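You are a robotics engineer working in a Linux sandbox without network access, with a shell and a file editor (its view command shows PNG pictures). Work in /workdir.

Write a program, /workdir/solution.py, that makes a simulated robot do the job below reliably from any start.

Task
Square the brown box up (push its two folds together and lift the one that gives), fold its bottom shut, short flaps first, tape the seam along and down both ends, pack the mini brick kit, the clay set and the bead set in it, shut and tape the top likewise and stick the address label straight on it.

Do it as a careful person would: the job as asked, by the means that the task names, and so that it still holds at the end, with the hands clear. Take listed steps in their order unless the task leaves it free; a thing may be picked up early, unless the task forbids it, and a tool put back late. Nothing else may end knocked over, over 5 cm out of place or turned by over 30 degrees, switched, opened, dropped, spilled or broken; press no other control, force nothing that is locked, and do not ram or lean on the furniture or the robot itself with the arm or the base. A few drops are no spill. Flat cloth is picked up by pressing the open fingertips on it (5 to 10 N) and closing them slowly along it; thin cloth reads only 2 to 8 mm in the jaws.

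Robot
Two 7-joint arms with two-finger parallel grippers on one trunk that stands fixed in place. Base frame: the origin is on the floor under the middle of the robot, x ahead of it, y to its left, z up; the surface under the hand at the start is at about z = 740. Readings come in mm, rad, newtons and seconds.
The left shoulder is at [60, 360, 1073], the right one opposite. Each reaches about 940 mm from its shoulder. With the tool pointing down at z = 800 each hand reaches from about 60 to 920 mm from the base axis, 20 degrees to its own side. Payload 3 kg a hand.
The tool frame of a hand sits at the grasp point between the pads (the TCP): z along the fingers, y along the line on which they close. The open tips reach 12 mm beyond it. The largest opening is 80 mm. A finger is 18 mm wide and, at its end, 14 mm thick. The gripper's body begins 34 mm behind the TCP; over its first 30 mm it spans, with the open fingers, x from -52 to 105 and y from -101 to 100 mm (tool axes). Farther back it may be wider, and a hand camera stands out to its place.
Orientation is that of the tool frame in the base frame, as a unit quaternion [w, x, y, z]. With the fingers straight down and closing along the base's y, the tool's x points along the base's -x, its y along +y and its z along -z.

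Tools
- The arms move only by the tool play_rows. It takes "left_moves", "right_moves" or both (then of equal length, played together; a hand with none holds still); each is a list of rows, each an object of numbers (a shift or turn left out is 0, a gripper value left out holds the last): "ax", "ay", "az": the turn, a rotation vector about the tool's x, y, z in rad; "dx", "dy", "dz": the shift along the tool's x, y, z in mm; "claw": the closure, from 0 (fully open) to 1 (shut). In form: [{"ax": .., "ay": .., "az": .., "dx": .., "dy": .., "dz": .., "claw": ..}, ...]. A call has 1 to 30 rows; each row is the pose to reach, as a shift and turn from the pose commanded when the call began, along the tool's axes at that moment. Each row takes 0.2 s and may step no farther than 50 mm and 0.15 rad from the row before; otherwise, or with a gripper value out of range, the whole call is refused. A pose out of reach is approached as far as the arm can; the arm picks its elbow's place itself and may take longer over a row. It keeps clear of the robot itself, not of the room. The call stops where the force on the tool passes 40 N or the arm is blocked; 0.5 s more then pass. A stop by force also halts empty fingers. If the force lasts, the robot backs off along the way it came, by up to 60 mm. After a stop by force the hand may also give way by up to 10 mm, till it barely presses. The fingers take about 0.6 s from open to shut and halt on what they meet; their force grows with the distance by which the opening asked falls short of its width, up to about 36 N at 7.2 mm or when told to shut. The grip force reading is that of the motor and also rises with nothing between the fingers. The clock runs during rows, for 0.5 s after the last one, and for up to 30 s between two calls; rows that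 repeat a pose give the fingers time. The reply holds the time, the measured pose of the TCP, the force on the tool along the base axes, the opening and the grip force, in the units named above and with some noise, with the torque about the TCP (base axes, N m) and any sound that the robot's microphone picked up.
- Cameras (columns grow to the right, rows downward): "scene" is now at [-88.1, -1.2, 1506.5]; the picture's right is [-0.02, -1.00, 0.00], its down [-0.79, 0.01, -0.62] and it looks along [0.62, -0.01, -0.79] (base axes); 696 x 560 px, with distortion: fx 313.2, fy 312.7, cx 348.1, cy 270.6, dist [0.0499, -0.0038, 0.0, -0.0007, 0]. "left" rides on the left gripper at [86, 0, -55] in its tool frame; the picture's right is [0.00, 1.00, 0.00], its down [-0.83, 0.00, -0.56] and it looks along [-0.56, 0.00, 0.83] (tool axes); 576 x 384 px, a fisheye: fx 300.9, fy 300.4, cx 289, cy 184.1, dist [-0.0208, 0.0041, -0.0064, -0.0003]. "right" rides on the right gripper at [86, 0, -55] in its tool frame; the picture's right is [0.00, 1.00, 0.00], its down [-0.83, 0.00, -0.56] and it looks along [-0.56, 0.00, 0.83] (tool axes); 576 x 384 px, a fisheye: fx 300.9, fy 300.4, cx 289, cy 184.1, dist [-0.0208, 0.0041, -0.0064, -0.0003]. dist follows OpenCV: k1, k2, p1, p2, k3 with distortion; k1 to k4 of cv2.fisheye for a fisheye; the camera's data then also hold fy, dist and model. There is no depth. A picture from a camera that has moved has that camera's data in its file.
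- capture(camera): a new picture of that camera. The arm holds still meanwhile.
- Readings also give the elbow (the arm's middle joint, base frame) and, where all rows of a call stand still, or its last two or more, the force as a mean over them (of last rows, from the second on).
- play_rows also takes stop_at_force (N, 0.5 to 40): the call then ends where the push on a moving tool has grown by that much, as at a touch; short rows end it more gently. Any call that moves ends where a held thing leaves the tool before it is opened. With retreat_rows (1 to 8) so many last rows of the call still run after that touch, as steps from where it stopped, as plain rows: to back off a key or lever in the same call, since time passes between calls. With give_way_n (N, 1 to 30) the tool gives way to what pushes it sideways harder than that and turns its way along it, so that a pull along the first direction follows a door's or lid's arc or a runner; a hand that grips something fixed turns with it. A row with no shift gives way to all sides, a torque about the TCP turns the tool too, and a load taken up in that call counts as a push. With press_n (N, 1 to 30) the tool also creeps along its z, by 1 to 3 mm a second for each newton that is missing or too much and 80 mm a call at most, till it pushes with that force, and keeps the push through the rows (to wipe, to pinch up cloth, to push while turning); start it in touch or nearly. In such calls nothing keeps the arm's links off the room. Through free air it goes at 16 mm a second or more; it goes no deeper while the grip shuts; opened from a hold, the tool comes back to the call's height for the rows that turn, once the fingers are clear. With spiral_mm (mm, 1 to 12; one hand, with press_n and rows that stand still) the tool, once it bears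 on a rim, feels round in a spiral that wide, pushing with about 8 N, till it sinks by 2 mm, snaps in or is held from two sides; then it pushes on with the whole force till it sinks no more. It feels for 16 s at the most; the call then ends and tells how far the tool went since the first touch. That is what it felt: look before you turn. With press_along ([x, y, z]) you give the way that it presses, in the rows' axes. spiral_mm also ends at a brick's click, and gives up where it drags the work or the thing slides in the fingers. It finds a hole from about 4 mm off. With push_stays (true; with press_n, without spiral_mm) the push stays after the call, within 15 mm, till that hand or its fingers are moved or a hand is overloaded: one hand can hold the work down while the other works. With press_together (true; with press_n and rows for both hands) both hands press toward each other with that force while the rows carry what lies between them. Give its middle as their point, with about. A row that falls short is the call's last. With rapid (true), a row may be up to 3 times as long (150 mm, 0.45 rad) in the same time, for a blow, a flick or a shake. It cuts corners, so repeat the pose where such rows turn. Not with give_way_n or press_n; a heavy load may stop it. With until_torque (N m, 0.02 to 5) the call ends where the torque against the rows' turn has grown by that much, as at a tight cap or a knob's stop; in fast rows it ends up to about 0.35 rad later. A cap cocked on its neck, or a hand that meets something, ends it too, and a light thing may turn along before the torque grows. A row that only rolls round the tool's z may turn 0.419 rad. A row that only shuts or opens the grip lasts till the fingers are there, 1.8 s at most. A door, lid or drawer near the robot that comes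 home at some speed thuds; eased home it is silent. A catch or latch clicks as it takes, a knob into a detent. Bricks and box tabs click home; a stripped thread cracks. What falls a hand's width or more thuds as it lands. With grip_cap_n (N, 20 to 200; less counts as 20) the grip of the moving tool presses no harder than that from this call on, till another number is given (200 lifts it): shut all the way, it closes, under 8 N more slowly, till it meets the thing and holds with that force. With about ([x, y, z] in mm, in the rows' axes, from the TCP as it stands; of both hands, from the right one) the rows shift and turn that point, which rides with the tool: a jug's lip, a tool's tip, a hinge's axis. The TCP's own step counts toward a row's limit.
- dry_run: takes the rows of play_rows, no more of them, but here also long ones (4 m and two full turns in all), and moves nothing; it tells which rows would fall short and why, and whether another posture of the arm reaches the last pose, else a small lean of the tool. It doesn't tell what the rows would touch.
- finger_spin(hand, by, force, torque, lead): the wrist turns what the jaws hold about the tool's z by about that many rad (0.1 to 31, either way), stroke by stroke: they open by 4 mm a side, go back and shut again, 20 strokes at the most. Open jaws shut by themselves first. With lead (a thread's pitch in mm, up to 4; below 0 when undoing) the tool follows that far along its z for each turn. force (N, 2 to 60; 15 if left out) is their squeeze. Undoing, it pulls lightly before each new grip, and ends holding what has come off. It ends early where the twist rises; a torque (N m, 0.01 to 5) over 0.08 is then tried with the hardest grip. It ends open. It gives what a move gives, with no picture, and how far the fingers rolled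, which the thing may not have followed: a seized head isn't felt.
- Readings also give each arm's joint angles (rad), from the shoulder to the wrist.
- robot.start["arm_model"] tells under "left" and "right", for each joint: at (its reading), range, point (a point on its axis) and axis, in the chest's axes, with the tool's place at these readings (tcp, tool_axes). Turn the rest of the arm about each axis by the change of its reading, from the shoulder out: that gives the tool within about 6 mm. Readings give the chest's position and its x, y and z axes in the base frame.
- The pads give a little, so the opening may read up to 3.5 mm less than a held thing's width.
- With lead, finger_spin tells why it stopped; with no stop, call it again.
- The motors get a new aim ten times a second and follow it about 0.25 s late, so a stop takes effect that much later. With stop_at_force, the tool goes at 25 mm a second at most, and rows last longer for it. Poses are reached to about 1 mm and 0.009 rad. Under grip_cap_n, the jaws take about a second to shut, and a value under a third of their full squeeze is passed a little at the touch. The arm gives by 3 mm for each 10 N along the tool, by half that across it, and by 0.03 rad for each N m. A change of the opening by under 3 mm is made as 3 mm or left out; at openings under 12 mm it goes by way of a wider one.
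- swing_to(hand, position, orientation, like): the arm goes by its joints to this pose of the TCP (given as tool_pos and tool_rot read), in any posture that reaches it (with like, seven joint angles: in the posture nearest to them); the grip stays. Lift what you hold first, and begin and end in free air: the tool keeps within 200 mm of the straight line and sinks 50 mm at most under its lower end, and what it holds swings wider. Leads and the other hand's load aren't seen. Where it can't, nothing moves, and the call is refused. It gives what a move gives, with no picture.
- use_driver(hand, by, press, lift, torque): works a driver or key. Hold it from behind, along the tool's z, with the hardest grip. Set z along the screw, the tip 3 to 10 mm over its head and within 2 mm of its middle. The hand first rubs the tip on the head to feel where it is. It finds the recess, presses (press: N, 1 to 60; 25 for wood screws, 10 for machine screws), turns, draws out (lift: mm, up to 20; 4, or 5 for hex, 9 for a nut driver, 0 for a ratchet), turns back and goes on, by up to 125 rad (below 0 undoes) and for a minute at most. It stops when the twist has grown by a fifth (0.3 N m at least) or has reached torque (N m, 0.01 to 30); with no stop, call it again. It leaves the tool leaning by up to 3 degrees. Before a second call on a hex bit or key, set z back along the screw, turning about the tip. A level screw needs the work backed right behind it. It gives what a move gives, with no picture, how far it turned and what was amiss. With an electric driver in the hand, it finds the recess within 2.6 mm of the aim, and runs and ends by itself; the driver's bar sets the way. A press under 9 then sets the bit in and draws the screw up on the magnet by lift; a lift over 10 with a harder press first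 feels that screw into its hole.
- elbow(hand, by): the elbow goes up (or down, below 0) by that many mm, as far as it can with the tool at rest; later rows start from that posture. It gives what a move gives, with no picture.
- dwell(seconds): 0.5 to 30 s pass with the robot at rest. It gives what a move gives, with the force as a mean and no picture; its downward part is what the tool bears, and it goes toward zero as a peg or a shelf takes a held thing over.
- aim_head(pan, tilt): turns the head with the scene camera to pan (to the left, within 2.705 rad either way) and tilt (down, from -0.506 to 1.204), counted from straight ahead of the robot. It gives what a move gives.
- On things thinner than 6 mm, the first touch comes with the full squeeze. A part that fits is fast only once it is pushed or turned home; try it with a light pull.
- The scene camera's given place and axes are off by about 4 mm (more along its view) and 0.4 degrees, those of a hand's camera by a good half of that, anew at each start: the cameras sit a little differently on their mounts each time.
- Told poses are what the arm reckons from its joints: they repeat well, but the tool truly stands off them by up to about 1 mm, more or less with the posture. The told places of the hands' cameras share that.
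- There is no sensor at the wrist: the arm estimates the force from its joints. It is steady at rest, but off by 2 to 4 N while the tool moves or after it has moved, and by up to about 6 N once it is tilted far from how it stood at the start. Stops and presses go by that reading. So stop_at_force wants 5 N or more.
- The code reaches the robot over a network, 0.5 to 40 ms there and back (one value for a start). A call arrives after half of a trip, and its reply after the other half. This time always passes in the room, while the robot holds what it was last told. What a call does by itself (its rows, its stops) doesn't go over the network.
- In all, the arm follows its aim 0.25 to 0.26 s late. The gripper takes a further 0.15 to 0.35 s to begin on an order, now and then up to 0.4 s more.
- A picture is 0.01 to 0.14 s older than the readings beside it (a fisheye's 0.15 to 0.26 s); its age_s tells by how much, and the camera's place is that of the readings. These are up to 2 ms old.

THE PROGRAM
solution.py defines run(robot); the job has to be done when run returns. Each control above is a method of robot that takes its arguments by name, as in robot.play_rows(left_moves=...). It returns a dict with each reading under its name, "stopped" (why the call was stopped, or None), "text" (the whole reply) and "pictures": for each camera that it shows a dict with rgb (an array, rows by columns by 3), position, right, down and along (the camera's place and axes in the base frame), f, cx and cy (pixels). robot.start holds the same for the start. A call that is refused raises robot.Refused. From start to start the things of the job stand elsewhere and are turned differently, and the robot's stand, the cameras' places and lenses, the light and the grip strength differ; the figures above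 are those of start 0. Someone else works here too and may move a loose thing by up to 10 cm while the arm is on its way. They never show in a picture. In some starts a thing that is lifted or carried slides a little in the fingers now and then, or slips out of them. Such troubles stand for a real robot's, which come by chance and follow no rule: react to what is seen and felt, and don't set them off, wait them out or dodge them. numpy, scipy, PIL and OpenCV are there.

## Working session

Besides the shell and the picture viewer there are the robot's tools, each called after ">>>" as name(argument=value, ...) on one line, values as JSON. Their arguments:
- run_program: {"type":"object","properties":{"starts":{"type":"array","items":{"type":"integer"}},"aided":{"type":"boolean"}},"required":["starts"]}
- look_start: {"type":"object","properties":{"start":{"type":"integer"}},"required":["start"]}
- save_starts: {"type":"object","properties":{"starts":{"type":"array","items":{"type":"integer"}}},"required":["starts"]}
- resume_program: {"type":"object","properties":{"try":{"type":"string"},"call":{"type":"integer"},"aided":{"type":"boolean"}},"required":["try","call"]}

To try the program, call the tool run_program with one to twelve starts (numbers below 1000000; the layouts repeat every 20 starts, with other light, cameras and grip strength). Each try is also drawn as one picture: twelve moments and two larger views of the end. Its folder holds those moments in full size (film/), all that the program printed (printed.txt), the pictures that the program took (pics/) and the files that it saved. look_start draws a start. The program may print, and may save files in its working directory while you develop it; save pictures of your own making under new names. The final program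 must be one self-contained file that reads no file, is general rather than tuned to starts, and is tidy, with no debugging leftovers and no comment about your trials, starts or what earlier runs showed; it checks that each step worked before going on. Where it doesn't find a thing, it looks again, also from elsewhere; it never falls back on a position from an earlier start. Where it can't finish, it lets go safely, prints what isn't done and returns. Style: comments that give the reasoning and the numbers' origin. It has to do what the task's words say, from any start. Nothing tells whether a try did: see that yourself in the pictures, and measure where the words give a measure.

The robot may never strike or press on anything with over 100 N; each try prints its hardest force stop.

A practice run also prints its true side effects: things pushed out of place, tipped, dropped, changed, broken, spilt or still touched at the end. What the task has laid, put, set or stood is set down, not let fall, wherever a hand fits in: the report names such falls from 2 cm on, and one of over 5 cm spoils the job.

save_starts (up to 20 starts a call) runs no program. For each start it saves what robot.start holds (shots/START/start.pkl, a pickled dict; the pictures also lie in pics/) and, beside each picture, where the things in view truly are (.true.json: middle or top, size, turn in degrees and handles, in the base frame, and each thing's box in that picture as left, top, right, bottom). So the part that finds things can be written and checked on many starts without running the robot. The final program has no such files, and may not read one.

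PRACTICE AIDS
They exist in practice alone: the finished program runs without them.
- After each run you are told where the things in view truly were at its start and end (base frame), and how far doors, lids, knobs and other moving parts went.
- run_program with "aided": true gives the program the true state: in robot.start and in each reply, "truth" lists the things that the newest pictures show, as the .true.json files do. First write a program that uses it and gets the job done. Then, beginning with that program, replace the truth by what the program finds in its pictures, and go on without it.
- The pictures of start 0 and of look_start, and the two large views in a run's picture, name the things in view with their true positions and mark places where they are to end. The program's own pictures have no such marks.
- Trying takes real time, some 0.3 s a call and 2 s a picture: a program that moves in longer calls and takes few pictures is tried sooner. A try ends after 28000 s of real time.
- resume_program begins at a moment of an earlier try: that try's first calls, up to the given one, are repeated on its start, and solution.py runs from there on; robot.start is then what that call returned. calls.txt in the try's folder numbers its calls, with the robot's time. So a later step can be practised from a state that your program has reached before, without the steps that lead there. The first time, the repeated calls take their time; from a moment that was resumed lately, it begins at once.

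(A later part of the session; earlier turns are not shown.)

```bash
cd /workdir && ls src dev && grep -v "capture\|find \|refit" runs/070_start95/log.txt | sed -n '/== 12 /,$p' | cut -c1-260 | tail -60
```

```text
dev:
all.sh
base0.py
build.py
c2.py
c3.py
cal.py
col.py
core.py
crop.py
dbg.py
e1.py
e10.py
e11.py
e2.py
e3.py
e4.py
e5.py
e6.py
e7.py
e8.py
e9.py
ed.py
harness.py
kin.py
kin2.py
l1.py
l2.py
labelerr.py
labelpos.py
lay.py
layouts.pkl
lg.sh
lib.py
lint.py
log.txt
maps.py
mk.sh
mock.py
mont.py
n1.py
n2.py
n3.py
n4.py
ortho.py
p1.py
probe104.py
probe104b.py
probe104c.py
probe104d.py
probe_base.py
r1.py
r2.py
r3.py
r4.py
rec.py
replay.py
show.sh
slides.py
st.py
strip.py
study.py
study2.py
study3.py
survey.py
t1.py
t2.py
t3.py
t4.py
t5.py
t6.py
t7.py
t8.py
t9.py
tools.py
v1.py
v2.py
v3.py
v4.py
v5.py
v6.py
x1.py
x2.py
x3.py
x4.py
x5.py
x6.py
x7.py

src:
1_geometry.py
2_arms.py
3_vision.py
4_things.py
5_paths.py
6_rig.py
7_plan.py
8_job.py
  #241 290s feel R[ 399 -519  774] F[ 0  0 -4] w22.0 gun@[-30  17   9] y11 t0 g25 
  #242 290s feel R[ 399 -519  771] F[ 1 -1 -4] w22.0 gun@[-30  18  10] y11 t0 g25 
  #243 291s feel R[ 399 -519  770] F[ 0  0 -3] w22.0 gun@[-30  17  10] y11 t0 g25 
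  #244 292s feel R[ 399 -519  769] F[-1  0  3] w22.0 gun@[-29  17  10] y11 t0 g25 
  #245 294s grip R[ 399 -519  769] F[1 0 1] w64.1 
  #246 296s set_down R[ 398 -518  869] F[1 0 0] w64.1 
   cpu 0.2
== 13 lay_down (call 247, 296s)
  #248 298s rise L[ 384 -154 1003] F[ 2  3 -1] w79.9 T[-0.  -0.1 -0.5] R[ 399 -518  894] F[ 1 -1  0] w64.1 gap195(15, 6) ql[-0.3  1.1  1.6  2.2 -1.9  1.4  1.8] qr[-2.4  1.1  1.6  2.8 -1.5  0.8  0.2] | right hand out of reach, approached as far as the arm can: 
  #249 dry right_moves right hand would fall short: row 1, 2, 3, 4 (row 1: the arm would meet the robot's body; short by 28.0 mm and 0.0 rad; another posture of the arm reaches the last pose)
  #250 298s rise R[ 399 -518  893] F[ 1 -1 -1] w64.1 gap195(15, 14) ql[-0.3  1.1  1.6  2.2 -1.9  1.4  1.8] qr[-2.4  1.1  1.6  2.8 -1.5  0.8  0.2] | right hand out of reach, approached as far as the arm can: row 1 (row 1: the arm would meet the robot's body; sh
Traceback (most recent call last):
  File "solution.py", line 2603, in f
    try: step()
         ~~~~^^
  File "solution.py", line 2071, in lay_down
    self.carry(self.plan.to_side(self.box))
    ~~~~~~~~~~^^^^^^^^^^^^^^^^^^^^^^^^^^^^^
  File "solution.py", line 2036, in carry
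    self.approach(lambda: renewed().whole(), Carry.CLAW)
    ~~~~~~~~~~~~~^^^^^^^^^^^^^^^^^^^^^^^^^^^^^^^^^^^^^^^
  File "solution.py", line 2022, in approach
    self.rig.enter(planned, claw, [hand for hand in HANDS if hand not in staying], staying)
    ~~~~~~~~~~~~~~^^^^^^^^^^^^^^^^^^^^^^^^^^^^^^^^^^^^^^^^^^^^^^^^^^^^^^^^^^^^^^^^^^^^^^^^^
  File "solution.py", line 1314, in enter
    self.rise(above)
    ~~~~~~~~~^^^^^^^
  File "solution.py", line 1375, in rise
    self.move({hand: next((way for way in ways if not self.jams({hand: way})), ways[0])})
    ~~~~~~~~~^^^^^^^^^^^^^^^^^^^^^^^^^^^^^^^^^^^^^^^^^^^^^^^^^^^^^^^^^^^^^^^^^^^^^^^^^^^^
  File "solution.py", line 1200, in move
    raise Stopped(reply["stopped"] or "a pose was out of reach")
<run_path>.Stopped: a pose was out of reach

  #251 300s clear_hands L[ 386 -153 1034] F[ 1  1 -4] w79.9 
  #252 301s rise L[ 385 -153 1131] F[ 2  0 -3] w79.9 
  #253 302s grip L[ 385 -153 1130] F[ 0  0 -1] w79.9 
  #254 303s clear_hands R[ 399 -518  893] F[ 1 -1 -1] w64.1 gap213(15, 6) ql[-0.3  1.   1.9  2.1 -1.7  1.5  1.6] qr[-2.4  1.1  1.6  2.8 -1.5  0.8  0.2] | right hand out of reach, approached as far as the arm can: row 1 (row 1: the arm would meet the robot's bo
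  #255 303s rise R[ 399 -518  893] F[ 1 -1 -1] w64.1 gap213(15, 6) ql[-0.3  1.   1.9  2.1 -1.7  1.5  1.6] qr[-2.4  1.1  1.6  2.8 -1.5  0.8  0.2] | right hand out of reach, approached as far as the arm can: row 1 (row 1: the arm would meet the robot's body; sho
  #256 dry right_moves right hand would fall short: row 1, 2, 3, 4 (row 1: the arm would meet the robot's body; short by 28.0 mm and 0.0 rad; another posture of the arm reaches the last pose)
  #257 304s rise R[ 399 -518  893] F[ 1 -1 -1] w64.1 gap213(15, 6) ql[-0.3  1.   1.9  2.1 -1.7  1.5  1.6] qr[-2.4  1.1  1.6  2.8 -1.5  0.8  0.2] | right hand out of reach, approached as far as the arm can: row 1 (row 1: the arm would meet the robot's body; sho
  #258 305s rise L[ 385 -153 1130] F[ 0  0 -1] w79.9 R[ 399 -518  893] F[ 1 -1 -1] w64.1 gap213(15, 6) ql[-0.3  1.   1.9  2.1 -1.7  1.5  1.6] qr[-2.4  1.1  1.6  2.8 -1.5  0.8  0.2] | right hand out of reach, approached as far as the arm can: row 1 (row 1: the 
  #259 dry right_moves right hand would fall short: row 1, 2, 3, 4 (row 1: the arm would meet the robot's body; short by 28.0 mm and 0.0 rad; another posture of the arm reaches the last pose)
  #260 305s rise R[ 399 -518  893] F[ 1 -1 -1] w64.1 gap213(15, 6) ql[-0.3  1.   1.9  2.1 -1.7  1.5  1.6] qr[-2.4  1.1  1.6  2.8 -1.5  0.8  0.2] | right hand out of reach, approached as far as the arm can: row 1 (row 1: the arm would meet the robot's body; sho
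  #261 306s clear_hands L[ 385 -153 1160] F[ 2  2 -3] w79.9 
  #262 307s grip L[ 385 -153 1160] F[ 2  2 -3] w79.9 
  #263 308s clear_hands R[ 399 -518  893] F[ 1 -1 -1] w64.1 gap225(15, 6) ql[-0.3  1.   1.9  2.1 -1.7  1.5  1.6] qr[-2.4  1.1  1.6  2.8 -1.5  0.8  0.2] | right hand out of reach, approached as far as the arm can: row 1 (row 1: the arm would meet the robot's bo
  #264 309s rise R[ 399 -518  893] F[ 1 -1 -1] w64.1 gap225(15, 6) ql[-0.3  1.   1.9  2.1 -1.7  1.5  1.6] qr[-2.4  1.1  1.6  2.8 -1.5  0.8  0.2] | right hand out of reach, approached as far as the arm can: row 1 (row 1: the arm would meet the robot's body; sho
  #265 dry right_moves right hand would fall short: row 1, 2, 3, 4 (row 1: the arm would meet the robot's body; short by 28.0 mm and 0.0 rad; another posture of the arm reaches the last pose)
  #266 310s rise R[ 399 -518  893] F[ 1 -1 -1] w64.1 gap225(15, 6) ql[-0.3  1.   1.9  2.1 -1.7  1.5  1.6] qr[-2.4  1.1  1.6  2.8 -1.5  0.8  0.2] | right hand out of reach, approached as far as the arm can: row 1 (row 1: the arm would meet the robot's body; sho
  #267 310s rise L[ 385 -153 1160] F[ 2  2 -3] w79.9 R[ 399 -518  893] F[ 1 -1 -1] w64.1 gap225(15, 6) ql[-0.3  1.   1.9  2.1 -1.7  1.5  1.6] qr[-2.4  1.1  1.6  2.8 -1.5  0.8  0.2] | right hand out of reach, approached as far as the arm can: row 1 (row 1: the 
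  #268 dry right_moves right hand would fall short: row 1, 2, 3, 4 (row 1: the arm would meet the robot's body; short by 28.0 mm and 0.0 rad; another posture of the arm reaches the last pose)
  #269 311s rise R[ 399 -518  893] F[ 1 -1 -1] w64.1 gap225(15, 6) ql[-0.3  1.   1.9  2.1 -1.7  1.5  1.6] qr[-2.4  1.1  1.6  2.8 -1.5  0.8  0.2] | right hand out of reach, approached as far as the arm can: row 1 (row 1: the arm would meet the robot's body; sho
  #270 312s clear_hands L[ 385 -153 1191] F[ 1  1 -4] w79.9 
  #271 313s grip L[ 385 -153 1190] F[ 1  1 -4] w79.9 
  #272 314s clear_hands R[ 399 -518  893] F[ 0 -1 -1] w64.1 gap239(15, 6) ql[-0.3  1.   1.9  2.  -1.7  1.5  1.5] qr[-2.4  1.1  1.6  2.8 -1.5  0.8  0.2] | right hand out of reach, approached as far as the arm can: row 1 (row 1: the arm would meet the robot's bo
  #273 314s rise R[ 399 -518  893] F[ 0 -1 -1] w64.1 gap239(15, 6) ql[-0.3  1.   1.9  2.  -1.7  1.5  1.5] qr[-2.4  1.1  1.6  2.8 -1.5  0.8  0.2] | right hand out of reach, approached as far as the arm can: row 1 (row 1: the arm would meet the robot's body; sho
  #274 dry right_moves right hand would fall short: row 1, 2, 3, 4 (row 1: the arm would meet the robot's body; short by 28.0 mm and 0.0 rad; another posture of the arm reaches the last pose)
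  #275 315s rise R[ 399 -518  893] F[ 0 -1 -1] w64.1 gap239(15, 6) ql[-0.3  1.   1.9  2.  -1.7  1.5  1.5] qr[-2.4  1.1  1.6  2.8 -1.5  0.8  0.2] | right hand out of reach, approached as far as the arm can: row 1 (row 1: the arm would meet the robot's body; sho
== end (call 275, 315s)
```

```bash
cd /workdir && cat src/2_arms.py && grep -v "capture\|find \|refit" runs/070_start95/log.txt | sed -n '/== 11 /,/== 13/p' | cut -c1-300 | head -50; cat dev/build.py
```

```text
# ---------------------------------------------------------------------------------- the arms
# Balls (x, y, z, radius; tool axes) that wrap the gripper's body (202 mm wide), its camera and the wrist.
HAND_BALLS = np.array([(0, 70, -70, 38), (0, -70, -70, 38), (0, 0, -70, 46), (90, 0, -65, 22),
                       (0, 0, -125, 55), (0, 0, -175, 58), (0, 0, -235, 55)], float)
LINK = 63  # the radius of the balls that wrap the arm's links: that of the joints' housings
SHOULDER, FOREARM = [0, 1, 6, 10], [2, 3, 8, 9, 12, 13]  # which of them wrap what
MAST = vec(-200, 0)  # the post that carries the head, behind the arms


class Arm:
    """One arm's kinematics, for many postures at once.

    The robot follows rows with the least joint motion, so where a path takes the joints depends on
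    the posture it starts from.  Playing the path here first shows which postures stay off the limits.
    """

    def __init__(self, start, hand):
        model = start["arm_model"][hand]
        chest, origin = np.array(start["chest axes"]).T, np.array(start["chest position"])
        self.zero = np.array(model["at"])
        self.low, self.high = np.array(model["range"]).T
        self.points = np.array(model["point"]) @ chest.T + origin
        self.axes = np.array([unit(a) for a in model["axis"]]) @ chest.T
        self.tcp = chest @ model["tcp"] + origin
        self.tool = Rotation.from_matrix(chest @ np.array(model["tool_axes"]).T).as_matrix()
        self.cross = np.array([np.cross(np.eye(3), a) for a in self.axes])

    def forward(self, q):
        """TCP, tool axes, joint points and joint axes of the postures q."""
        angle = (q - self.zero)[..., None, None]
        turns = np.eye(3) + np.sin(angle) * self.cross + (1 - np.cos(angle)) * (self.cross @ self.cross)
        R = turns[:, 0]
        points, axes = [np.broadcast_to(self.points[0], (len(q), 3))], [R @ self.axes[0]]
        for j in range(1, 7):
            points.append(points[-1] + R @ (self.points[j] - self.points[j - 1]))
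            axes.append(R @ self.axes[j])
            R = R @ turns[:, j]
        tcp = points[-1] + R @ (self.tcp - self.points[6])
        return tcp, R @ self.tool, np.stack(points, 1), np.stack(axes, 1)

    def approach(self, q, pose, damping=1e-4):
        """One least-motion step toward a pose (damped least squares); also the miss (m or rad) before that step."""
        tcp, R, points, axes = self.forward(q)
        twist = pose[1] @ R.transpose(0, 2, 1)
        sine = (twist - twist.transpose(0, 2, 1))[:, (2, 0, 1), (1, 2, 0)] / 2
        size = np.linalg.norm(sine, axis=1) + 1e-12
        angle = np.arctan2(size, (np.trace(twist, axis1=1, axis2=2) - 1) / 2)
        miss = np.hstack([(pose[0] - tcp) / 1000, sine * (angle / size)[:, None]])
        jacobian_t = np.concatenate([np.cross(axes, tcp[:, None] - points) / 1000, axes], 2)
        gram = jacobian_t.transpose(0, 2, 1) @ jacobian_t + damping * np.eye(6)
        step = (jacobian_t @ np.linalg.solve(gram, miss[..., None]))[..., 0]
        step *= np.minimum(1, 0.5 / (np.abs(step).max(1, keepdims=True) + 1e-9))
        return np.clip(q + step, self.low, self.high), np.abs(miss).max(1)

    def postures(self, pose, tries=140):
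        """A spread of the postures that reach a pose, from random beginnings."""
        q = self.low + (self.high - self.low) * np.random.default_rng(0).uniform(0.1, 0.9, (tries, 7))
        for k in range(28):
            q, miss = self.approach(q, pose, 1e-2 if k < 18 else 1e-5)
        found = np.zeros((0, 7))
        for posture in q[miss < 1e-3]:
            if (np.abs(found - posture).max(1) > 0.12).all():
                found = np.vstack([found, posture])
        return found

    def follow(self, q, poses):
        """Plays a path of short steps from the postures q.  Gives each one's ease and its postures along the way.

        Ease is the least distance (rad) to a joint limit, 0.5 at the most.  It also falls to 0 where a joint races
        (0.5 rad in a step, near a singularity), where the path is missed by 2 mm, and where the elbow sinks to
        z = 1000, the height of the standing box.
        """
        ease, trail = np.full(len(q), 0.5), []
        for pose in poses:
            before = q
            for _ in range(2):
                q = self.approach(q, pose)[0]
            tcp, _, points, _ = self.forward(q)
            room = np.minimum(q - self.low, self.high - q)
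            room[:, 3] = np.minimum(room[:, 3], q[:, 3] - 0.47)  # there the arm is straight
            room[:, 5] = np.minimum(room[:, 5], abs(q[:, 5]) - 0.1)  # past a straight wrist, postures are unforeseeable
            racing, miss = np.abs(q - before).max(1), np.linalg.norm(tcp - pose[0], axis=1)
            ease = np.minimum.reduce([ease, room.min(1), 0.75 - 1.5 * racing, 0.6 - miss / 3,
                                      (points[:, 3, 2] - 1000) / 200])
            trail.append(q)
        return ease, np.array(trail)

    def balls(self, q):
        """Centres (one row of them for each posture) and radii of balls that wrap the arm."""
        tcp, R, points, axes = self.forward(q)
        shoulder, elbow, wrist = points[:, 1], points[:, 3], points[:, 5]
        back = axes[:, 4] * np.sign(((elbow - wrist) * axes[:, 4]).sum(1, keepdims=True))
        links = [shoulder - Z * 110, shoulder - Z * 220, wrist + back * 300, wrist + back * 210]
        links += [shoulder + (points[:, 2] - shoulder) * share for share in (0.35, 0.7)]
        for side in (1, -1):  # the joints' housings stand out along their axes
            links += [shoulder + side * 60 * axes[:, 1], elbow + side * 58 * axes[:, 3],
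                      wrist + side * 35 * axes[:, 5], wrist + back * 105 + side * 35 * axes[:, 5]]
        hand = tcp[:, None] + np.einsum("nij,kj->nki", R, HAND_BALLS[:, :3])
        return np.concatenate([np.stack(links, 1), hand], 1), np.r_[[LINK] * len(links), HAND_BALLS[:, 3]]

    def wrist_room(self, trail, obstacles):
        """Like ease, but from things on the table: the wrist, 88 mm off the hand's axis, comes down to the flaps."""
        centres = self.balls(trail.reshape(-1, 7))[0][:, FOREARM]
        distances = obstacles.distances(centres.reshape(-1, 3)).reshape(*trail.shape[:2], -1)
        return (distances.min((0, 2)) - LINK - 6) / 40

    def elbow_room(self, trail):
        """Like ease, but from the head's mast and the arm's own shoulder; near those the robot swings the elbow off."""
        centres, radii = self.balls(trail.reshape(-1, 7))
        outer = FOREARM + list(range(14, 21))
        mast = (np.linalg.norm(centres[..., :2] - MAST, axis=2) - radii).min(1)
        own = (np.linalg.norm(centres[:, outer, None] - centres[:, None, SHOULDER], axis=3)
               - radii[outer, None] - LINK).min((1, 2))
        return np.minimum(mast - 30, own - 10).reshape(len(trail), -1).min(0) / 170


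def gaps(left, right):
    """The least distance between the arms for each pair of postures; centres are by (step, posture, ball)."""
    least = np.inf
    for a, b in zip(left[0], right[0]):
        spans = cdist(a.reshape(-1, 3), b.reshape(-1, 3)).reshape(*a.shape[:2], *b.shape[:2])
        least = np.minimum(least, (spans - left[1][:, None, None] - right[1]).min((1, 3)))
    return least


def hand_points(opening):
    """Points (tool axes) that cover the fingers (18 by 14 mm), the gripper's body, its camera and the wrist."""
    inner = opening / 2
    ring = np.array([(cosd(a), sind(a), 0) for a in range(0, 360, 30)])
    return np.vstack([
        brick((-9, 9), (-inner - 14, -inner, inner, inner + 14), (12, -5)),
        brick((-10, 10), (-inner - 25, inner + 25), (-25,)),
        brick((-25, 25), np.linspace(-101, 101, 7), (-37, -70, -105)),
        brick((-52,), (-16, 16), (-45, -85)),
        brick((50, 75, 105), (-12, 12), (-50, -80)),
        ring * 70 - Z * 130, ring * 62 - Z * 200, ring * 62 - Z * 270])


== 11 cut_tape (call 225, 271s)
  #226 271s cut_tape L[ 384 -154  943] F[ 3  4 16] w79.9 R[ 342 -456  961] F[ 1 -6 -4] w22.0 T[-0.2  0.1 -0.5] gun@[-30  17   9] y70 t90 g25 
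  #227 272s cut_tape L[ 384 -154  943] F[ 2  5 15] w79.9 R[ 346 -444  982] F[ 1 -5 -2] w22.0 T[-0.3 -0.1 -0.4] gun@[-30  17  10] y70 t89 g25 
  #228 273s cut_tape L[ 384 -154  943] F[ 2  4 15] w79.9 R[ 351 -432  997] F[ 0 -6 -3] w22.0 T[-0.1  0.1 -0.6] gun@[-30  17   9] y69 t90 g25 
  #229 274s cut_tape L[ 384 -154  943] F[ 2  3 15] w79.9 R[ 354 -423 1008] F[ 2 -4 -3] w22.0 T[-0.2 -0.  -0.5] gun@[-31  17   9] y69 t89 g25 
  #230 274s cut_tape L[ 384 -154  943] F[ 2  3 15] w79.9 R[ 358 -412 1018] F[ 2 -3 -2] w22.0 gun@[-31  16   9] y69 t90 g25 box[ 356 -151 876] y-109 w89 b94,94,90,90 t-0,-0,2,1 
  #231 275s cut_tape L[ 384 -154  943] F[ 3  4 16] w79.9 R[ 362 -401 1027] F[ 2 -4 -2] w22.0 T[-0.4  0.1 -0.3] gun@[-31  17   9] y69 t89 g25 
  #232 276s cut_tape L[ 384 -154  943] F[ 2  3 16] w79.9 R[ 366 -388 1036] F[ 1 -4 -4] w22.0 T[-0.3 -0.  -0.5] gun@[-31  17   9] y69 t89 g25 | heard: snap 
  #233 277s cut_tape L[ 384 -154  943] F[ 2  4 16] w79.9 R[ 351 -430 1036] F[ 2 -1 -2] w22.0 gun@[-30  17   9] y69 t89 g24 box[ 356 -151 876] y-109 w89 b94,94,90,90 t-0,-0,2,2 
  #234 279s cut_tape L[ 384 -154  943] F[ 2  5 17] w79.9 R[ 378 -562  929] F[ 2 -1 -2] w22.0 gun@[-31  16   9] y69 t90 g25 
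  #235 281s cut_tape L[ 385 -153 1003] F[ 1  1 -2] w79.9 gun@[-30  17   9] y69 t90 g25 
   cpu 0.1
== 12 return_gun (call 235, 281s)
  #236 282s set_down R[ 379 -562  885] F[ 2 -2 -1] w22.0 T[ 0.3 -0.4 -0.1] gun@[-30  16   9] y69 t90 g25 
  #237 286s set_down R[ 399 -519  786] F[ 1  0 -3] w22.0 gun@[-30  17   9] y11 t0 g24 
  #238 287s feel R[ 399 -519  783] F[ 0  0 -3] w22.0 gun@[-30  18  10] y11 t0 g25 
  #239 288s feel R[ 399 -519  780] F[ 1  0 -4] w22.0 gun@[-29  17  10] y11 t0 g25 
  #240 289s feel R[ 399 -519  777] F[ 0  0 -3] w22.0 gun@[-30  18   9] y11 t0 g25 
  #241 290s feel R[ 399 -519  774] F[ 0  0 -4] w22.0 gun@[-30  17   9] y11 t0 g25 
  #242 290s feel R[ 399 -519  771] F[ 1 -1 -4] w22.0 gun@[-30  18  10] y11 t0 g25 
  #243 291s feel R[ 399 -519  770] F[ 0  0 -3] w22.0 gun@[-30  17  10] y11 t0 g25 
  #244 292s feel R[ 399 -519  769] F[-1  0  3] w22.0 gun@[-29  17  10] y11 t0 g25 
  #245 294s grip R[ 399 -519  769] F[1 0 1] w64.1 
  #246 296s set_down R[ 398 -518  869] F[1 0 0] w64.1 
   cpu 0.2
== 13 lay_down (call 247, 296s)
"""build.py [stop=K] [from=runs/NNN_startN:K] [extra=file] [final]"""
import sys,glob,pickle,base64,os
a=dict((x.split('=')+[''])[:2] for x in sys.argv[1:])
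s='\n\n'.join(open(f).read().rstrip('\n')+'\n' for f in sorted(glob.glob('/workdir/src/[1-9]_*.py')))
if 'final' not in a:
    res=None
    if 'from' in a:
        d,k=a['from'].split(':'); d=d if d.startswith('runs') else 'runs/'+d
        m=pickle.load(open(f'/workdir/{d}/marks.pkl','rb'))[int(k)]; m=pickle.dumps({**pickle.loads(m),**({'k':int(a['k'])} if 'k' in a else {})}); res=base64.b64encode(m).decode(); print('resume',d,'call',pickle.loads(m)['n'])
    s+=open('/workdir/dev/harness.py').read()+f"RESUME={res!r}\nSTOP={a.get('stop',99)}\nRETRY={a.get('retry',1)}\n"
    if 'extra' in a: s+=open(a['extra']).read()
compile(s,'solution.py','exec'); open('/workdir/solution.py','w').write(s); os.system('date +%T')
```

```bash
cd /workdir && cat src/8_job.py
```

```text
# ---------------------------------------------------------------------------------- the job
GIVE = 0.62   # mm by which the two hands together give way to each newton between them (each arm 0.3)
GENTLE = 24   # N of grip for the sets, whose card gives from about 35 N on


class Job:
    """The steps of the task.  Each looks again before it touches, and checks what it has done.

    The force readings are off by 2 to 4 N, so a touch counts from 5 N on.
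    """

    def __init__(self, robot):
        self.rig = Rig(robot)
        self.flat = FlatBox()
        self.sets = [set_of(name) for name in SETS]  # those that are not packed yet
        self.gun = Thing("tape gun", "red", GUN_RED, GUN_BODY)
        self.label, self.leaflet = Label(), Leaflet()
        self.box = self.edge = None
        self.gun_home = None  # where the gun belongs, while it is away from there
        self.gun_rest = None  # the gun hand's load while the roller is free
        self.touch = 0.0      # how far past a face's planned place the roller meets it
        self.seam_taped = False
        self.unloaded = {}    # each hand's force reading in free air
        self.held = {}        # for a hand that holds something: the way back to that thing's place

    @property
    def fixed(self):
        return [thing for thing in (self.gun, self.label, self.leaflet) if thing.place is not None]

    @property
    def box_thing(self):
        return self.box.obstacle() if self.box else self.flat

    @property
    def plan(self):
        return Planner(self.rig, self.edge, self.gun, self.fixed, self.sets)

    def plan_for(self, thing, boxes=()):
        """A planner for handling one thing, to which all others are fixed."""
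        others = [other for other in [*self.sets, *self.fixed, self.box_thing, *boxes] if other is not thing]
        return Planner(self.rig, self.edge, self.gun, others, [thing])

    # ------------------------------------------------------------------------------ looking
    def home(self, *hands, shift=(0, 0, 0)):
        self.rig.enter({hand: [shifted(HOME[hand], shift)] for hand in hands or HANDS}, claw=0)

    def search(self, things):
        """Looks for the things from above, and from other places till they are all found.  Gives the last views."""
        for shift in ((0, 0, 0), (-90, 70, 40), (90, -70, 40), (0, -260, 0), (0, 220, 0)):
            self.home(shift=shift)
            views = self.rig.look("scene", *HANDS)
            things = [thing for thing in things if not thing.find(views)]
            if not set(things) - {self.leaflet}:
                return views
        raise Trouble(f"the {things[0].name} was not found")

    def survey(self):
        """Finds everything.  The far scene camera errs by up to 20 mm, so it is first made to agree with the hands'."""
        self.rig.call("aim_head", pan=-0.25, tilt=0.95)
        scene, *near = self.search([self.flat])
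        places = [self.flat.place for views in ([scene], near) if self.flat.find(views)]
        if len(places) == 2:
            self.rig.shifts["scene"] = self.rig.shifts.get("scene", 0.0) + (places[1] - places[0]) * (1, 1, 0)
        self.edge = table_edge(self.search([self.flat, *self.sets, self.gun, self.label, self.leaflet])[0])

    def still_there(self, thing, *cameras):
        """Looks from close by.  Tells whether the thing is near enough to where it was for the hands to go on."""
        before = thing.place
        if not thing.find(self.rig.look(*cameras)):
            self.search([thing])
            return False
        return apart(thing.place, before) < 18

    def see_box(self, *expected, loose=5.0):
        """Measures the box from above, with a hand's camera on either side of it.  It is like one of the `expected`.

        The true box matches by 0.7 or more, unless the light is poor; then the best of three looks has to do.
        """
        expected, best = expected or [self.box], (None, 0.5)
        offsets = sorted(itertools.product(range(-100, 101, 50), range(-100, 101, 50), [0]), key=norm)
        for shift in ((0, 0, 0), (-60, 50, 50), (60, -50, 50)):
            self.rig.enter({hand: [shifted(vantage(expected[0].place, hand), shift)] for hand in HANDS}, claw=0)
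            views = self.rig.look("scene", *HANDS)
            for offset in offsets:
                fits = [box.moved(box.place + offset).refit(views, 30 if any(offset) else 8, loose) for box in expected]
                best = max(best, *fits, key=lambda pair: pair[1])
                if best[1] > 0.68:
                    break
            if best[1] > 0.68:
                break
        if best[0] is None:
            raise Trouble("the box does not stand as it should")
        self.box = best[0]
        self.follow_sets(views)

    def follow_sets(self, views):
        """Notes where sets lie that have been moved meanwhile (by 10 cm at the most), if they show beside the box."""
        for view in views:
            view.valid &= view.silhouette(self.box.parts()) == 0
        for thing in self.sets:
            before = thing.place
            if thing.find(views) and not 14 < norm((thing.place - before)[:2]) < 130:
                thing.place = before

    def box_stayed(self):
        """A look from where the hands are.  That sees too little to measure by, but shows if the box was moved."""
        box, match = self.box.refit(self.rig.look("scene", *HANDS), 15)
        return match > 0.4 and apart(box.place, self.box.place) < 14

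    # ------------------------------------------------------------------------------ the sets
    def take(self, thing, onward):
        """Picks a set up with the hand that can also follow onward(grasp).  Gives the hand and its grasp.

        The fingers open only 7 mm a side wider than the set, as its neighbours may lie close.
        """
        rig, (width, height), bumped = self.rig, SETS[thing.name][2:], False
        plan = self.plan_for(thing)
        for _ in range(7):
            score, hand, grasp, paths = plan.grasp(thing, thing.place, onward)
            goal, bumped = plan.freer_place(thing, onward) if score < 0 or bumped else None, False
            if goal is not None:
                self.drag(thing, goal)
                continue
            rig.enter(paths, claw=1 - (width + 14) / 80)
            try:
                if not self.close_in(thing, hand, grasp):
                    continue
                pose = grasp_at(thing.place, grasp)
                rig.move({hand: [raised(pose, TABLE + 56), pose]}, stop_at_force=12)
                rig.grip(hand, 1, GENTLE)
                rig.go({hand: shifted(pose, Z * 30)}, 10)
                if height - 6 < rig.opening(hand) < width + 6:  # after a fall it may lie on its side
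                    self.held[hand] = [raised(pose, 1010), pose]
                    return hand, grasp
                if rig.opening(hand) > 8:
                    rig.go({hand: pose}, 10)
                    self.let_go(hand, 14)
            except Stopped:
                bumped = rig.opening(hand) > width + 6
            rig.go({hand: shifted(rig.aim[hand], Z * 75)})
            self.search([thing])
        raise Trouble(f"the {thing.name} could not be picked up")

    def drag(self, thing, goal):
        """Slides a set that is hemmed in or too far off, under the fingertips of one hand."""
        rig, plan = self.rig, self.plan_for(thing)
        hand, *spot = plan.fingertips(thing, goal)

        def over(height, place=None):
            return {hand: shifted(on_set(thing, thing.place if place is None else place, *spot), Z * height)}

        rig.enter(plan.dragging(thing, goal, hand, *spot), 0.9)
        rig.go(over(90))
        if not self.still_there(thing, "scene", hand):
            return
        rig.go(over(10), 25)
        height = rig.feel(over, lambda: rig.force(hand)[2], 6, np.arange(4, -8, -1.5))
        if height is not None:
            with contextlib.suppress(Stopped):  # it slides at under 8 N, unless it has run into something
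                rig.move(both([over(height, goal)]), stop_at_force=15)
                thing.place = goal
        rig.go({hand: shifted(rig.aim[hand], Z * 90)}, 25)
        self.search([thing])

    def close_in(self, thing, hand, grasp):
        """Comes down on a set, looking till just before the fingers reach it.  Tells whether it stayed in its place."""
        for height, cameras, options in ((120, ("scene", hand), {}), (62, (hand,), {"stop_at_force": 12})):
            self.rig.move({hand: [peering(grasp_at(thing.place, grasp), height)]}, **options)
            if not self.still_there(thing, *cameras):
                return False
        return True

    def let_go(self, hand, room):
        """Opens the fingers by `room` mm."""
        self.rig.grip(hand, max(0, 1 - (self.rig.opening(hand) + room) / 80), GENTLE)
        self.held.pop(hand, None)

    def check_grip(self, hand, thing):
        """Fingers that have lost their load shut all the way."""
        if self.rig.opening(hand) < 8:
            del self.held[hand]
            raise Trouble(f"the {thing.name} slipped out of the fingers")

    def put_back(self, hand, room):
        """Takes what a hand holds back the way it came, from the nearest pose of that way on."""
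        way = self.held[hand]
        nearest = np.argmin([norm(position - self.rig.aim[hand][0]) for position, _ in way])
        if way[nearest:-3]:
            self.rig.move({hand: way[nearest:-3]}, 35)
        self.set_down(hand, way[-3:], room)

    def put_here(self, hand, room):
        """Lowers what a hand holds till it meets something, and lets go."""
        position, R = self.rig.aim[hand]
        with contextlib.suppress(Stopped):
            self.rig.move({hand: [(vec(position[0], position[1], TABLE + 15), R)]}, stop_at_force=8)
        self.let_go(hand, room)

    def set_down(self, hand, way, room):
        """Carries what a hand holds along a way that ends on the table, and lets go when the table bears it."""
        rig, pose = self.rig, way[-1]
        way = way[:-1] + [shifted(pose, Z * 16)]
        level = [raised(rig.aim[hand], way[0][0][2]), raised(way[0], rig.aim[hand][0][2])]
        box = Obstacles([self.box_thing])
        if rig.choices(Among(box, {hand: level + way + [pose]}), staying=[hand])[0][0] < 0.03:
            rig.enter(Among(box, {hand: way + [pose]}))
            level = []
        rig.move({hand: level + way[:1]}, 35)
        rig.move({hand: way[1:]}, 20)
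        rig.feel(lambda height: {hand: shifted(pose, Z * height)}, lambda: rig.force(hand)[2], 5,
                 (13, 10, 7, 4, 2, 0, -2, -4))
        self.let_go(hand, room)
        rig.go({hand: shifted(pose, Z * 100)}, 30)

    def make_room(self, points, *coming):
        """Sets aside the sets that lie among the points, or that a box in a coming place would hem in."""
        boxes = [box.obstacle() for box in coming]
        for thing in self.sets:
            if self.plan.in_the_way(thing, points, boxes):
                place = self.plan_for(thing, boxes).aside(thing, points)
                hand, grasp = self.take(thing, lambda grasp: [grasp_at(place, grasp)])
                self.set_down(hand, [raised(grasp_at(place, grasp), 875), grasp_at(place, grasp)], 14)
                thing.place = place

    def splay(self):
        """Bends the long flaps right out, as the gripper's body is wider than the box."""
        rig = self.rig
        self.make_room(self.plan.work_points(self.box), self.box.with_flaps(0, -87))
        self.approach(lambda: both(splay(self.box)), 0.5)
        poses = splay(self.box)
        rig.move(both(poses[:3]), 25)
        rig.move(both(poses[3:]), 7)
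        self.see_box(self.box.with_flaps(0, -87), self.box)  # bent to 145 degrees, they spring back to about level
        if not self.box.splayed:
            raise Trouble("the long flaps have not stayed out")

    def pack_set(self):
        """Lowers the next set into the box till it or the gripper's body is borne, and looks that it lies there."""
        rig, thing = self.rig, self.sets[0]
        self.see_box()

        def lowered(grasp, height):
            """The hand over the box, turned whichever way round is nearer to how it picks the set up."""
            return min((into_box(self.box, thing.name, grasp, end, height) for end in (1, -1)),
                       key=lambda pose: round(-pose[1][:, 0] @ grasp_at(thing.place, grasp)[1][:, 0], 1))

        hand, grasp = self.take(thing, lambda grasp: [lowered(grasp, 190), lowered(grasp, 0)])

        def over(height):
            return {hand: lowered(grasp, height)}

        try:
            rig.move({hand: [raised(rig.aim[hand], 1010), raised(over(0)[hand], 1010)]}, 35)
            seen, match = self.box.refit(rig.look("scene", hand), 15)
            if match > 0.55 and apart(seen.place, self.box.place) > 12:  # it was brushed while the set was fetched
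                self.box = seen
            rig.go(over(75), 25)
            self.check_grip(hand, thing)
            rig.move(both([over(21)]), stop_at_force=10)
            rig.feel(over, lambda: rig.force(hand)[2], 5, (17, 13, 9, 6, 3, 1, -1, -3, -5))
            self.let_go(hand, 9)
        except Trouble:  # a set that slips out over the box may well have fallen into its place
            rig.call("dwell", seconds=1)
            if rig.opening(hand) > 8:
                raise
            self.held.pop(hand, None)
            rig.move({hand: [raised(rig.aim[hand], 1010), raised(over(0)[hand], 1010)]})
        rig.go(over(110), 25)
        if not self.box.holds(thing, rig.look(hand)):
            raise Trouble(f"the {thing.name} is not seen in the box")
        self.sets.remove(thing)

    # ------------------------------------------------------------------------------ squaring
    def slide(self, goal):
        """Slides the flat box under the fingertips of both hands."""
        rig, place = self.rig, self.flat.place
        rig.enter(both([on_flat(place, 100), on_flat(place, 0), on_flat(goal, 0)]), claw=0.2)
        rig.go(on_flat(place, 100))
        if not self.still_there(self.flat, "scene", *HANDS):
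            return
        place = self.flat.place
        rig.go(on_flat(place, 12), 30)
        height = rig.feel(lambda height: on_flat(place, height), lambda: min(rig.force(hand)[2] for hand in HANDS),
                          7, np.arange(6, -9, -1.5))
        if height is not None:
            rig.move(both([on_flat(place + (goal - place) * share, height) for share in (0.25, 0.5, 0.75, 1)]), 8)
            self.flat.place = goal
        rig.go(on_flat(self.flat.place, 100), 25)
        self.still_there(self.flat, "scene", *HANDS)

    def reach_folds(self):
        """Brings the hands over the two folds, after making room for them."""
        for _ in range(6):
            place = self.plan.flat_place(self.flat.place)
            self.make_room(np.vstack([Planner.flat_points(place), Planner.slide_points(self.flat.place, place)]))
< truncated lines 296-557 >
...      rig.go({"right": shifted(pose, Z * 45 - ahead * 14)})
                rig.move({"right": [shifted(pose, -ahead * 14)]}, stop_at_force=12)
                rig.grip("right", 0.6)
                rig.go({"right": shifted(pose, ahead * 4)}, 4)
                rig.grip("right", 1)
            except Stopped:
                rig.grip("right", 0.2)
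                continue
            if self.gun_seated():
                self.gun_home = self.gun.place if self.gun_home is None else self.gun_home
                self.held["right"] = (gun_way(self.box, self.gun_home) + gun_over(self.box))[::-1]
                rig.move({"right": gun_way(self.box, self.gun.place)[1:]}, 25)
                return
            rig.grip("right", 0.2)
        raise Trouble("the tape gun could not be picked up")

    def fetch_gun(self):
        self.take_gun(lambda: taping(self.box, self.gun.place), ["left"])

    def roller(self, along, up, facing, pitch, depth):
        """The gun's roller on the point (along, up) of a face, the hand aimed `depth` mm past it.

        `facing` is the way the face looks: 0 toward +u, 90 up, 180 toward -u.
        """
        normal = self.box.u * cosd(facing) + Z * sind(facing)
        return {"right": shifted(gun_pose(self.box, along, up, pitch), normal * (ROLLER_RADIUS - depth))}

    def gun_load(self):
        """The gun hand's force and torque, in units of their readings' scatter (1.3 N, 0.12 N m), and its opening."""
        return np.r_[self.rig.force("right") / 1.3, self.rig.torque("right") / 0.12, self.rig.opening("right")]

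    def roller_push(self, facing):
        """The push on the roller that best explains the change in force and torque.

        A weak grip is prised open by 4 N across the gun and then pushes no harder, so opening counts as push too.
        """
        normal, change = self.box.u * cosd(facing) + Z * sind(facing), self.gun_load() - self.gun_rest
        lever = self.rig.aim["right"][1] @ GUN_GRASP[1].T @ (GUN_ROLLER - GUN_GRIP) / 1000
        per_newton = np.r_[normal / 1.3, np.cross(lever, normal) / 0.12]
        return change[:6] @ per_newton / (per_newton @ per_newton) + 2.5 * max(change[6] - 0.1, 0)

    def roll(self, stations, facing, start, force=7):
        """Feels for a face from the depth `start` on, then rolls through stations (along, up, pitch) with 7 N.

        The hand gives by 0.25 mm a newton, and by 1.1 mm more when the push is across the 190 mm long gun.
        """
        rig, depth = self.rig, start

        def give(pitch):
            return 0.25 + 1.1 * cosd(pitch + facing - 80) ** 2

        along, up, pitch = stations[0]
        for _ in range(14):
            rig.go(self.roller(along, up, facing, pitch, depth), 9)
            if self.roller_push(facing) > 5:
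                break
            depth += max(1.2, 2 * give(pitch))
        else:
            raise Trouble("the tape gun did not meet the box")
        touch = depth - give(pitch) * self.roller_push(facing)
        for along, up, pitch in stations:
            depth = touch + force * give(pitch)
            rig.go(self.roller(along, up, facing, pitch, depth), 9)
            touch += np.clip((force - self.roller_push(facing)) * give(pitch) * 0.5, -2, 1.2)
        return touch

    def start_tape(self):
        """Lays the tape up the first end and far enough along the seam to hold the flaps."""
        rig = self.rig
        over = gun_over(self.box)
        down = [self.roller(-HALF_LONG, -LEG, 0, FIRST_PITCH, depth)["right"] for depth in (-30, -10)]
        for way, pace in ((over[:1], 35), (over[1:], 35), (down, 25)):
            rig.move({"right": way}, pace)
            if not self.gun_seated():
                raise Trouble("the tape gun has slipped in the fingers")
        self.gun_rest, rig.sounds = self.gun_load(), ""
        touch = self.roll([(-HALF_LONG, up, FIRST_PITCH) for up in np.linspace(-LEG, -4, 5)], 0, -6)
        if "rip" not in rig.sounds:  # tape rips off the roll only where it takes
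            rig.go(self.roller(-HALF_LONG, -4, 0, FIRST_PITCH, -30), 15)
            raise Trouble("the tape did not take on the box's end")
        # Pressed round the corner, the roller would catch on the ends of the long flaps.
        rig.move(both([self.roller(-HALF_LONG, -3, 0, FIRST_PITCH, touch)]
                      + [self.roller(touch - HALF_LONG, 0, facing, FIRST_PITCH - facing / 5, -1)
                         for facing in (10, 35, 62, 90)]), 6)
        self.touch = self.roll([(along, 0, 68) for along in (-117, -110, -103, -96)], 90, -0.5, 10)

    def make_way(self):
        """The tape holds the flaps now, so the left hand moves off the seam and only keeps the box in place."""
        rig, box = self.rig, self.box
        rig.move({"left": [shifted(rig.aim["left"], Z * 16), beside_seam(box, 18), beside_seam(box, 8)]}, 12)
        self.unload("left")
        self.hold_down("left", lambda depth: beside_seam(box, -depth), 16)

    def finish_tape(self):
        """Lays the tape along the seam, round the corner and down the last end."""
        rig = self.rig
        rig.sounds = ""
        touch = self.roll([(along, 0, np.interp(along, (-96, 118), (68, 40))) for along in np.linspace(-96, 118, 13)],
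                          90, self.touch + 2, 9)
        self.seam_taped = rig.sounds.count("rip") >= 8  # of the 10 or 11 that the seam's length makes
        rig.move(both([self.roller(HALF_LONG, -touch, facing, np.interp(facing, (90, 180), (40, LAST_PITCH)), -depth)
                       for facing, depth in ((90, 0), (115, 1), (145, 3), (180, 4))]
                      + [self.roller(HALF_LONG, -10, 180, LAST_PITCH, -4)]), 6)
        self.gun_rest = self.gun_load()
        for force in (7, 11):  # tape rips off the roll every 20 mm, but only where it takes
            touch = self.roll([(HALF_LONG, up, LAST_PITCH) for up in (-10, -20)], 180, -2, force)
            rig.sounds = ""
            self.touch = self.roll([(HALF_LONG, up, LAST_PITCH) for up in np.linspace(-20, -LEG, 4)],
                                   180, touch + 1, force)
            if "rip" in rig.sounds:
                break

    def cut_tape(self):
        """Tips the gun till its blade is heard to cut."""
        rig, box = self.rig, self.box
        for pitch in (16, 24, *range(30, 66, 5)):
            rig.go(self.roller(HALF_LONG, -LEG, 180, pitch, self.touch + 3))
            if "snap" in rig.sounds or self.roller_push(180) > 15:
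                break
        rig.go(self.roller(HALF_LONG, -LEG, 180, pitch, -40), 12)
        rig.go({"right": raised(gun_way(box, self.gun_home)[-1], box.top[2])}, 25)
        rig.go({"left": beside_seam(box, 60)}, 15)
        if not (self.seam_taped and "rip" in rig.sounds and "snap" in rig.sounds):
            raise Trouble("the tape was not laid all the way and cut")

    def return_gun(self):
        """Puts the gun back where it was taken from, also when it has fallen on the way."""
        if self.gun_home is None:
            return
        if "right" not in self.held and apart(self.gun.place, self.gun_home) > 25:
            back = gun_way(self.box, self.gun_home)[::-1]
            self.take_gun(lambda: alone("right", gun_way(self.box, self.gun.place) + back))
        if "right" in self.held:
            self.check_grip("right", self.gun)
            self.put_back("right", 42)
            self.gun.place = self.gun_home
            self.still_there(self.gun, "right")
            if apart(self.gun.place, self.gun_home) > 40:  # the task allows 5 cm
                raise Trouble("the tape gun is not in its place")
        self.gun.place, self.gun_home = self.gun_home, None

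    # ------------------------------------------------------------------------------ the label
    def peel_label(self):
        """Takes the label off its feeder.  Gives the hand that holds it and the way round that hand is."""
        rig = self.rig
        self.see_box()
        self.label.find(rig.look("scene", *HANDS))
        for _ in range(5):
            hand, side = max(itertools.product(HANDS, (1, -1)), key=lambda grip: (grip[0] == "left") * 0.01 + min(
                self.plan.ease(alone(grip[0], peeling(self.label.place, grip[1]))), 0.1))
            way = peeling(self.label.place, side)
            rig.enter(alone(hand, way), 0.6)
            rig.go({hand: way[0]})
            before = self.label.place
            if not self.still_there(self.label, hand):
                continue
            self.label.place = (before + self.label.place) / 2  # looks from two sides err by 2.5 mm, each its own way
            way = peeling(self.label.place, side)
            rig.move({hand: way[:4]}, 12)
            rig.grip(hand, 1)
            rig.move({hand: way[4:7]}, 8)
            rig.move({hand: way[7:]}, 25)
            if self.label.gone(rig.look(hand)):
                return hand, side
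            rig.grip(hand, 0.6)
        raise Trouble("the label could not be taken off its feeder")

    def stick_label(self):
        """Lays the label on the near flap."""
        rig = self.rig
        hand, side = self.peel_label()
        way = [laying(self.box, hand, side, *stop) for stop in LAY_TRACK + PIN_TRACK]
        rig.enter(alone(hand, way))
        rig.move({hand: way[:2]}, 30)
        rig.move({hand: way[2:len(LAY_TRACK)]}, 6)
        self.leave_label(hand, side)

    def leave_label(self, hand, side):
        """The rear finger sticks to the glue, so the front one holds the label down while the other is drawn off."""
        rig = self.rig
        for stop in PIN_TRACK:
            rig.go({hand: laying(self.box, hand, side, *stop)}, 6, claw=1 - stop[3] / 80)
        pinning = rig.aim[hand]
        rig.feel(lambda depth: {hand: shifted(pinning, -Z * depth)}, lambda: rig.force(hand)[2], 6,
                 np.arange(3, 13, 1.5))
        for claw in (0.27, 0.13, 0):  # each finger moves by 5 mm a step, and the front one is to stay where it is
            rig.go({hand: shifted(rig.aim[hand], SIDES[hand] * self.box.u * 5)}, claw=claw)
        rig.go({hand: shifted(rig.aim[hand], Z * 50)}, 10)

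    def press_label(self):
        """Dabs the label on all over with 10 N.  A stroke would drag the box along."""
        rig, box = self.rig, self.box

        def way(hand, end):
            return alone(hand, [on_label(box, end, along, height) for along, height in ((0, 25), (-45, 0), (45, 0))])

        hand, end = max(itertools.product(HANDS, (1, -1)), key=lambda grip: self.plan.ease(way(*grip)))
        rig.enter(way(hand, end), 0.5)
        rig.move({hand: [on_label(box, end, 0, height) for height in (25, 6)]}, 25)
        self.unload(hand)
        depth = self.hold_down(hand, lambda depth: on_label(box, end, 0, -depth), 10)
        for claw, stops in ((0.5, (-24, -46, 24, 46)), (0.95, (38, 0, -38))):
            rig.go({hand: shifted(rig.aim[hand], Z * 10)}, 10)
            rig.grip(hand, claw)
            for along in stops:
                dab = [on_label(box, end, along, height) for height in (8, 4, 2, 0, -depth / 2, -depth, -depth)]
                rig.move({hand: [raised(rig.aim[hand], box.top[2] + 20), *dab]}, 12)
        rig.go({hand: shifted(rig.aim[hand], Z * 40)}, 20)

    def check_label(self):
        """Measures the label against the box: on its flap, and within 5 degrees of the seam."""
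        self.see_box()
        box = self.box
        stuck = Thing("address label", "white", [self.label.shape[0] + Z * (2 * HALF_HIGH - FEEDER_HEIGHT)])
        stuck.place = goal = vec(*label_middle(box)[:2], box.place[2])
        if not stuck.find(self.rig.look("scene", *HANDS)) or norm((stuck.place - goal)[:2]) > 25:
            raise Trouble("the label is not seen in its place on the box")
        if abs(wrap(stuck.place[2] - goal[2], 180)) > 5:
            raise Trouble("the label is not straight")

    # ------------------------------------------------------------------------------ the whole
    def stages(self):
        """What has to be done, and the steps that do it.  A stage that fails is begun again."""
        tape = [self.fold_long_flaps, self.fetch_gun, self.start_tape, self.make_way, self.finish_tape, self.cut_tape]
        return [("find the things", [self.survey]),
                ("square the box up", [self.reach_folds, self.open_up, self.set_creases]),
                ("turn its bottom up", [self.turn_bottom_up]),
                ("fold the bottom's short flaps", [self.fold_short_flaps]),
                ("shut and tape the bottom", tape), ("put the tape gun back", [self.return_gun]),
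                ("lay the box down", [self.lay_down]), ("stand it up", [self.stand_up]),
                ("draw it near", [self.bring_near]), ("open its top wide", [self.splay]),
                *[(f"pack the {name}", [self.pack_set]) for name in SETS],
                ("fold the top's short flaps", [self.fold_short_flaps]),
                ("shut and tape the top", tape), ("put the tape gun back", [self.return_gun]),
                ("stick the label on", [self.stick_label]),
                ("press the label on", [self.press_label, self.check_label])]

    def clear_hands(self):
        """Puts back what a hand holds while the other keeps still; then lifts the hands and opens them."""
        rig = self.rig
        for hand in sorted(HANDS, key=lambda hand: hand not in self.held):
            with contextlib.suppress(Trouble, rig.robot.Refused):
                rig.go({hand: shifted(rig.pose(hand), Z * 30)}, 10)
            for release in (self.put_back, self.put_back, self.put_here):
                with contextlib.suppress(Trouble, rig.robot.Refused):
                    if hand in self.held and rig.opening(hand) > 8:
                        release(hand, 14)
            with contextlib.suppress(Trouble, rig.robot.Refused):
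                rig.rise([hand])
                self.let_go(hand, 80)

    def look_again(self):
        """After a failure nothing is taken to be where it was."""
        self.search([self.gun] + [self.flat] * (self.box is None))
        if self.box:
            self.see_box(loose=25)
        self.return_gun()
        self.search(self.sets)

    def work(self):
        """Does the stages in turn, each up to three times, and says what is left undone."""
        stages = self.stages()
        for done, (what, steps) in enumerate(stages):
            for attempt in range(3):
                try:
                    if attempt:
                        self.look_again()
                    for step in steps:
                        step()
                    break
                except Exception as trouble:  # whatever it is, the hands have to let go safely
                    print(f"Could not {what}: {trouble}.")
                    self.clear_hands()
            else:
                print("Not done: " + "; ".join(what for what, _ in stages[done:]) + ".")
                return
        print("The box is packed, taped and labelled.")


def run(robot):
    Job(robot).work()
```

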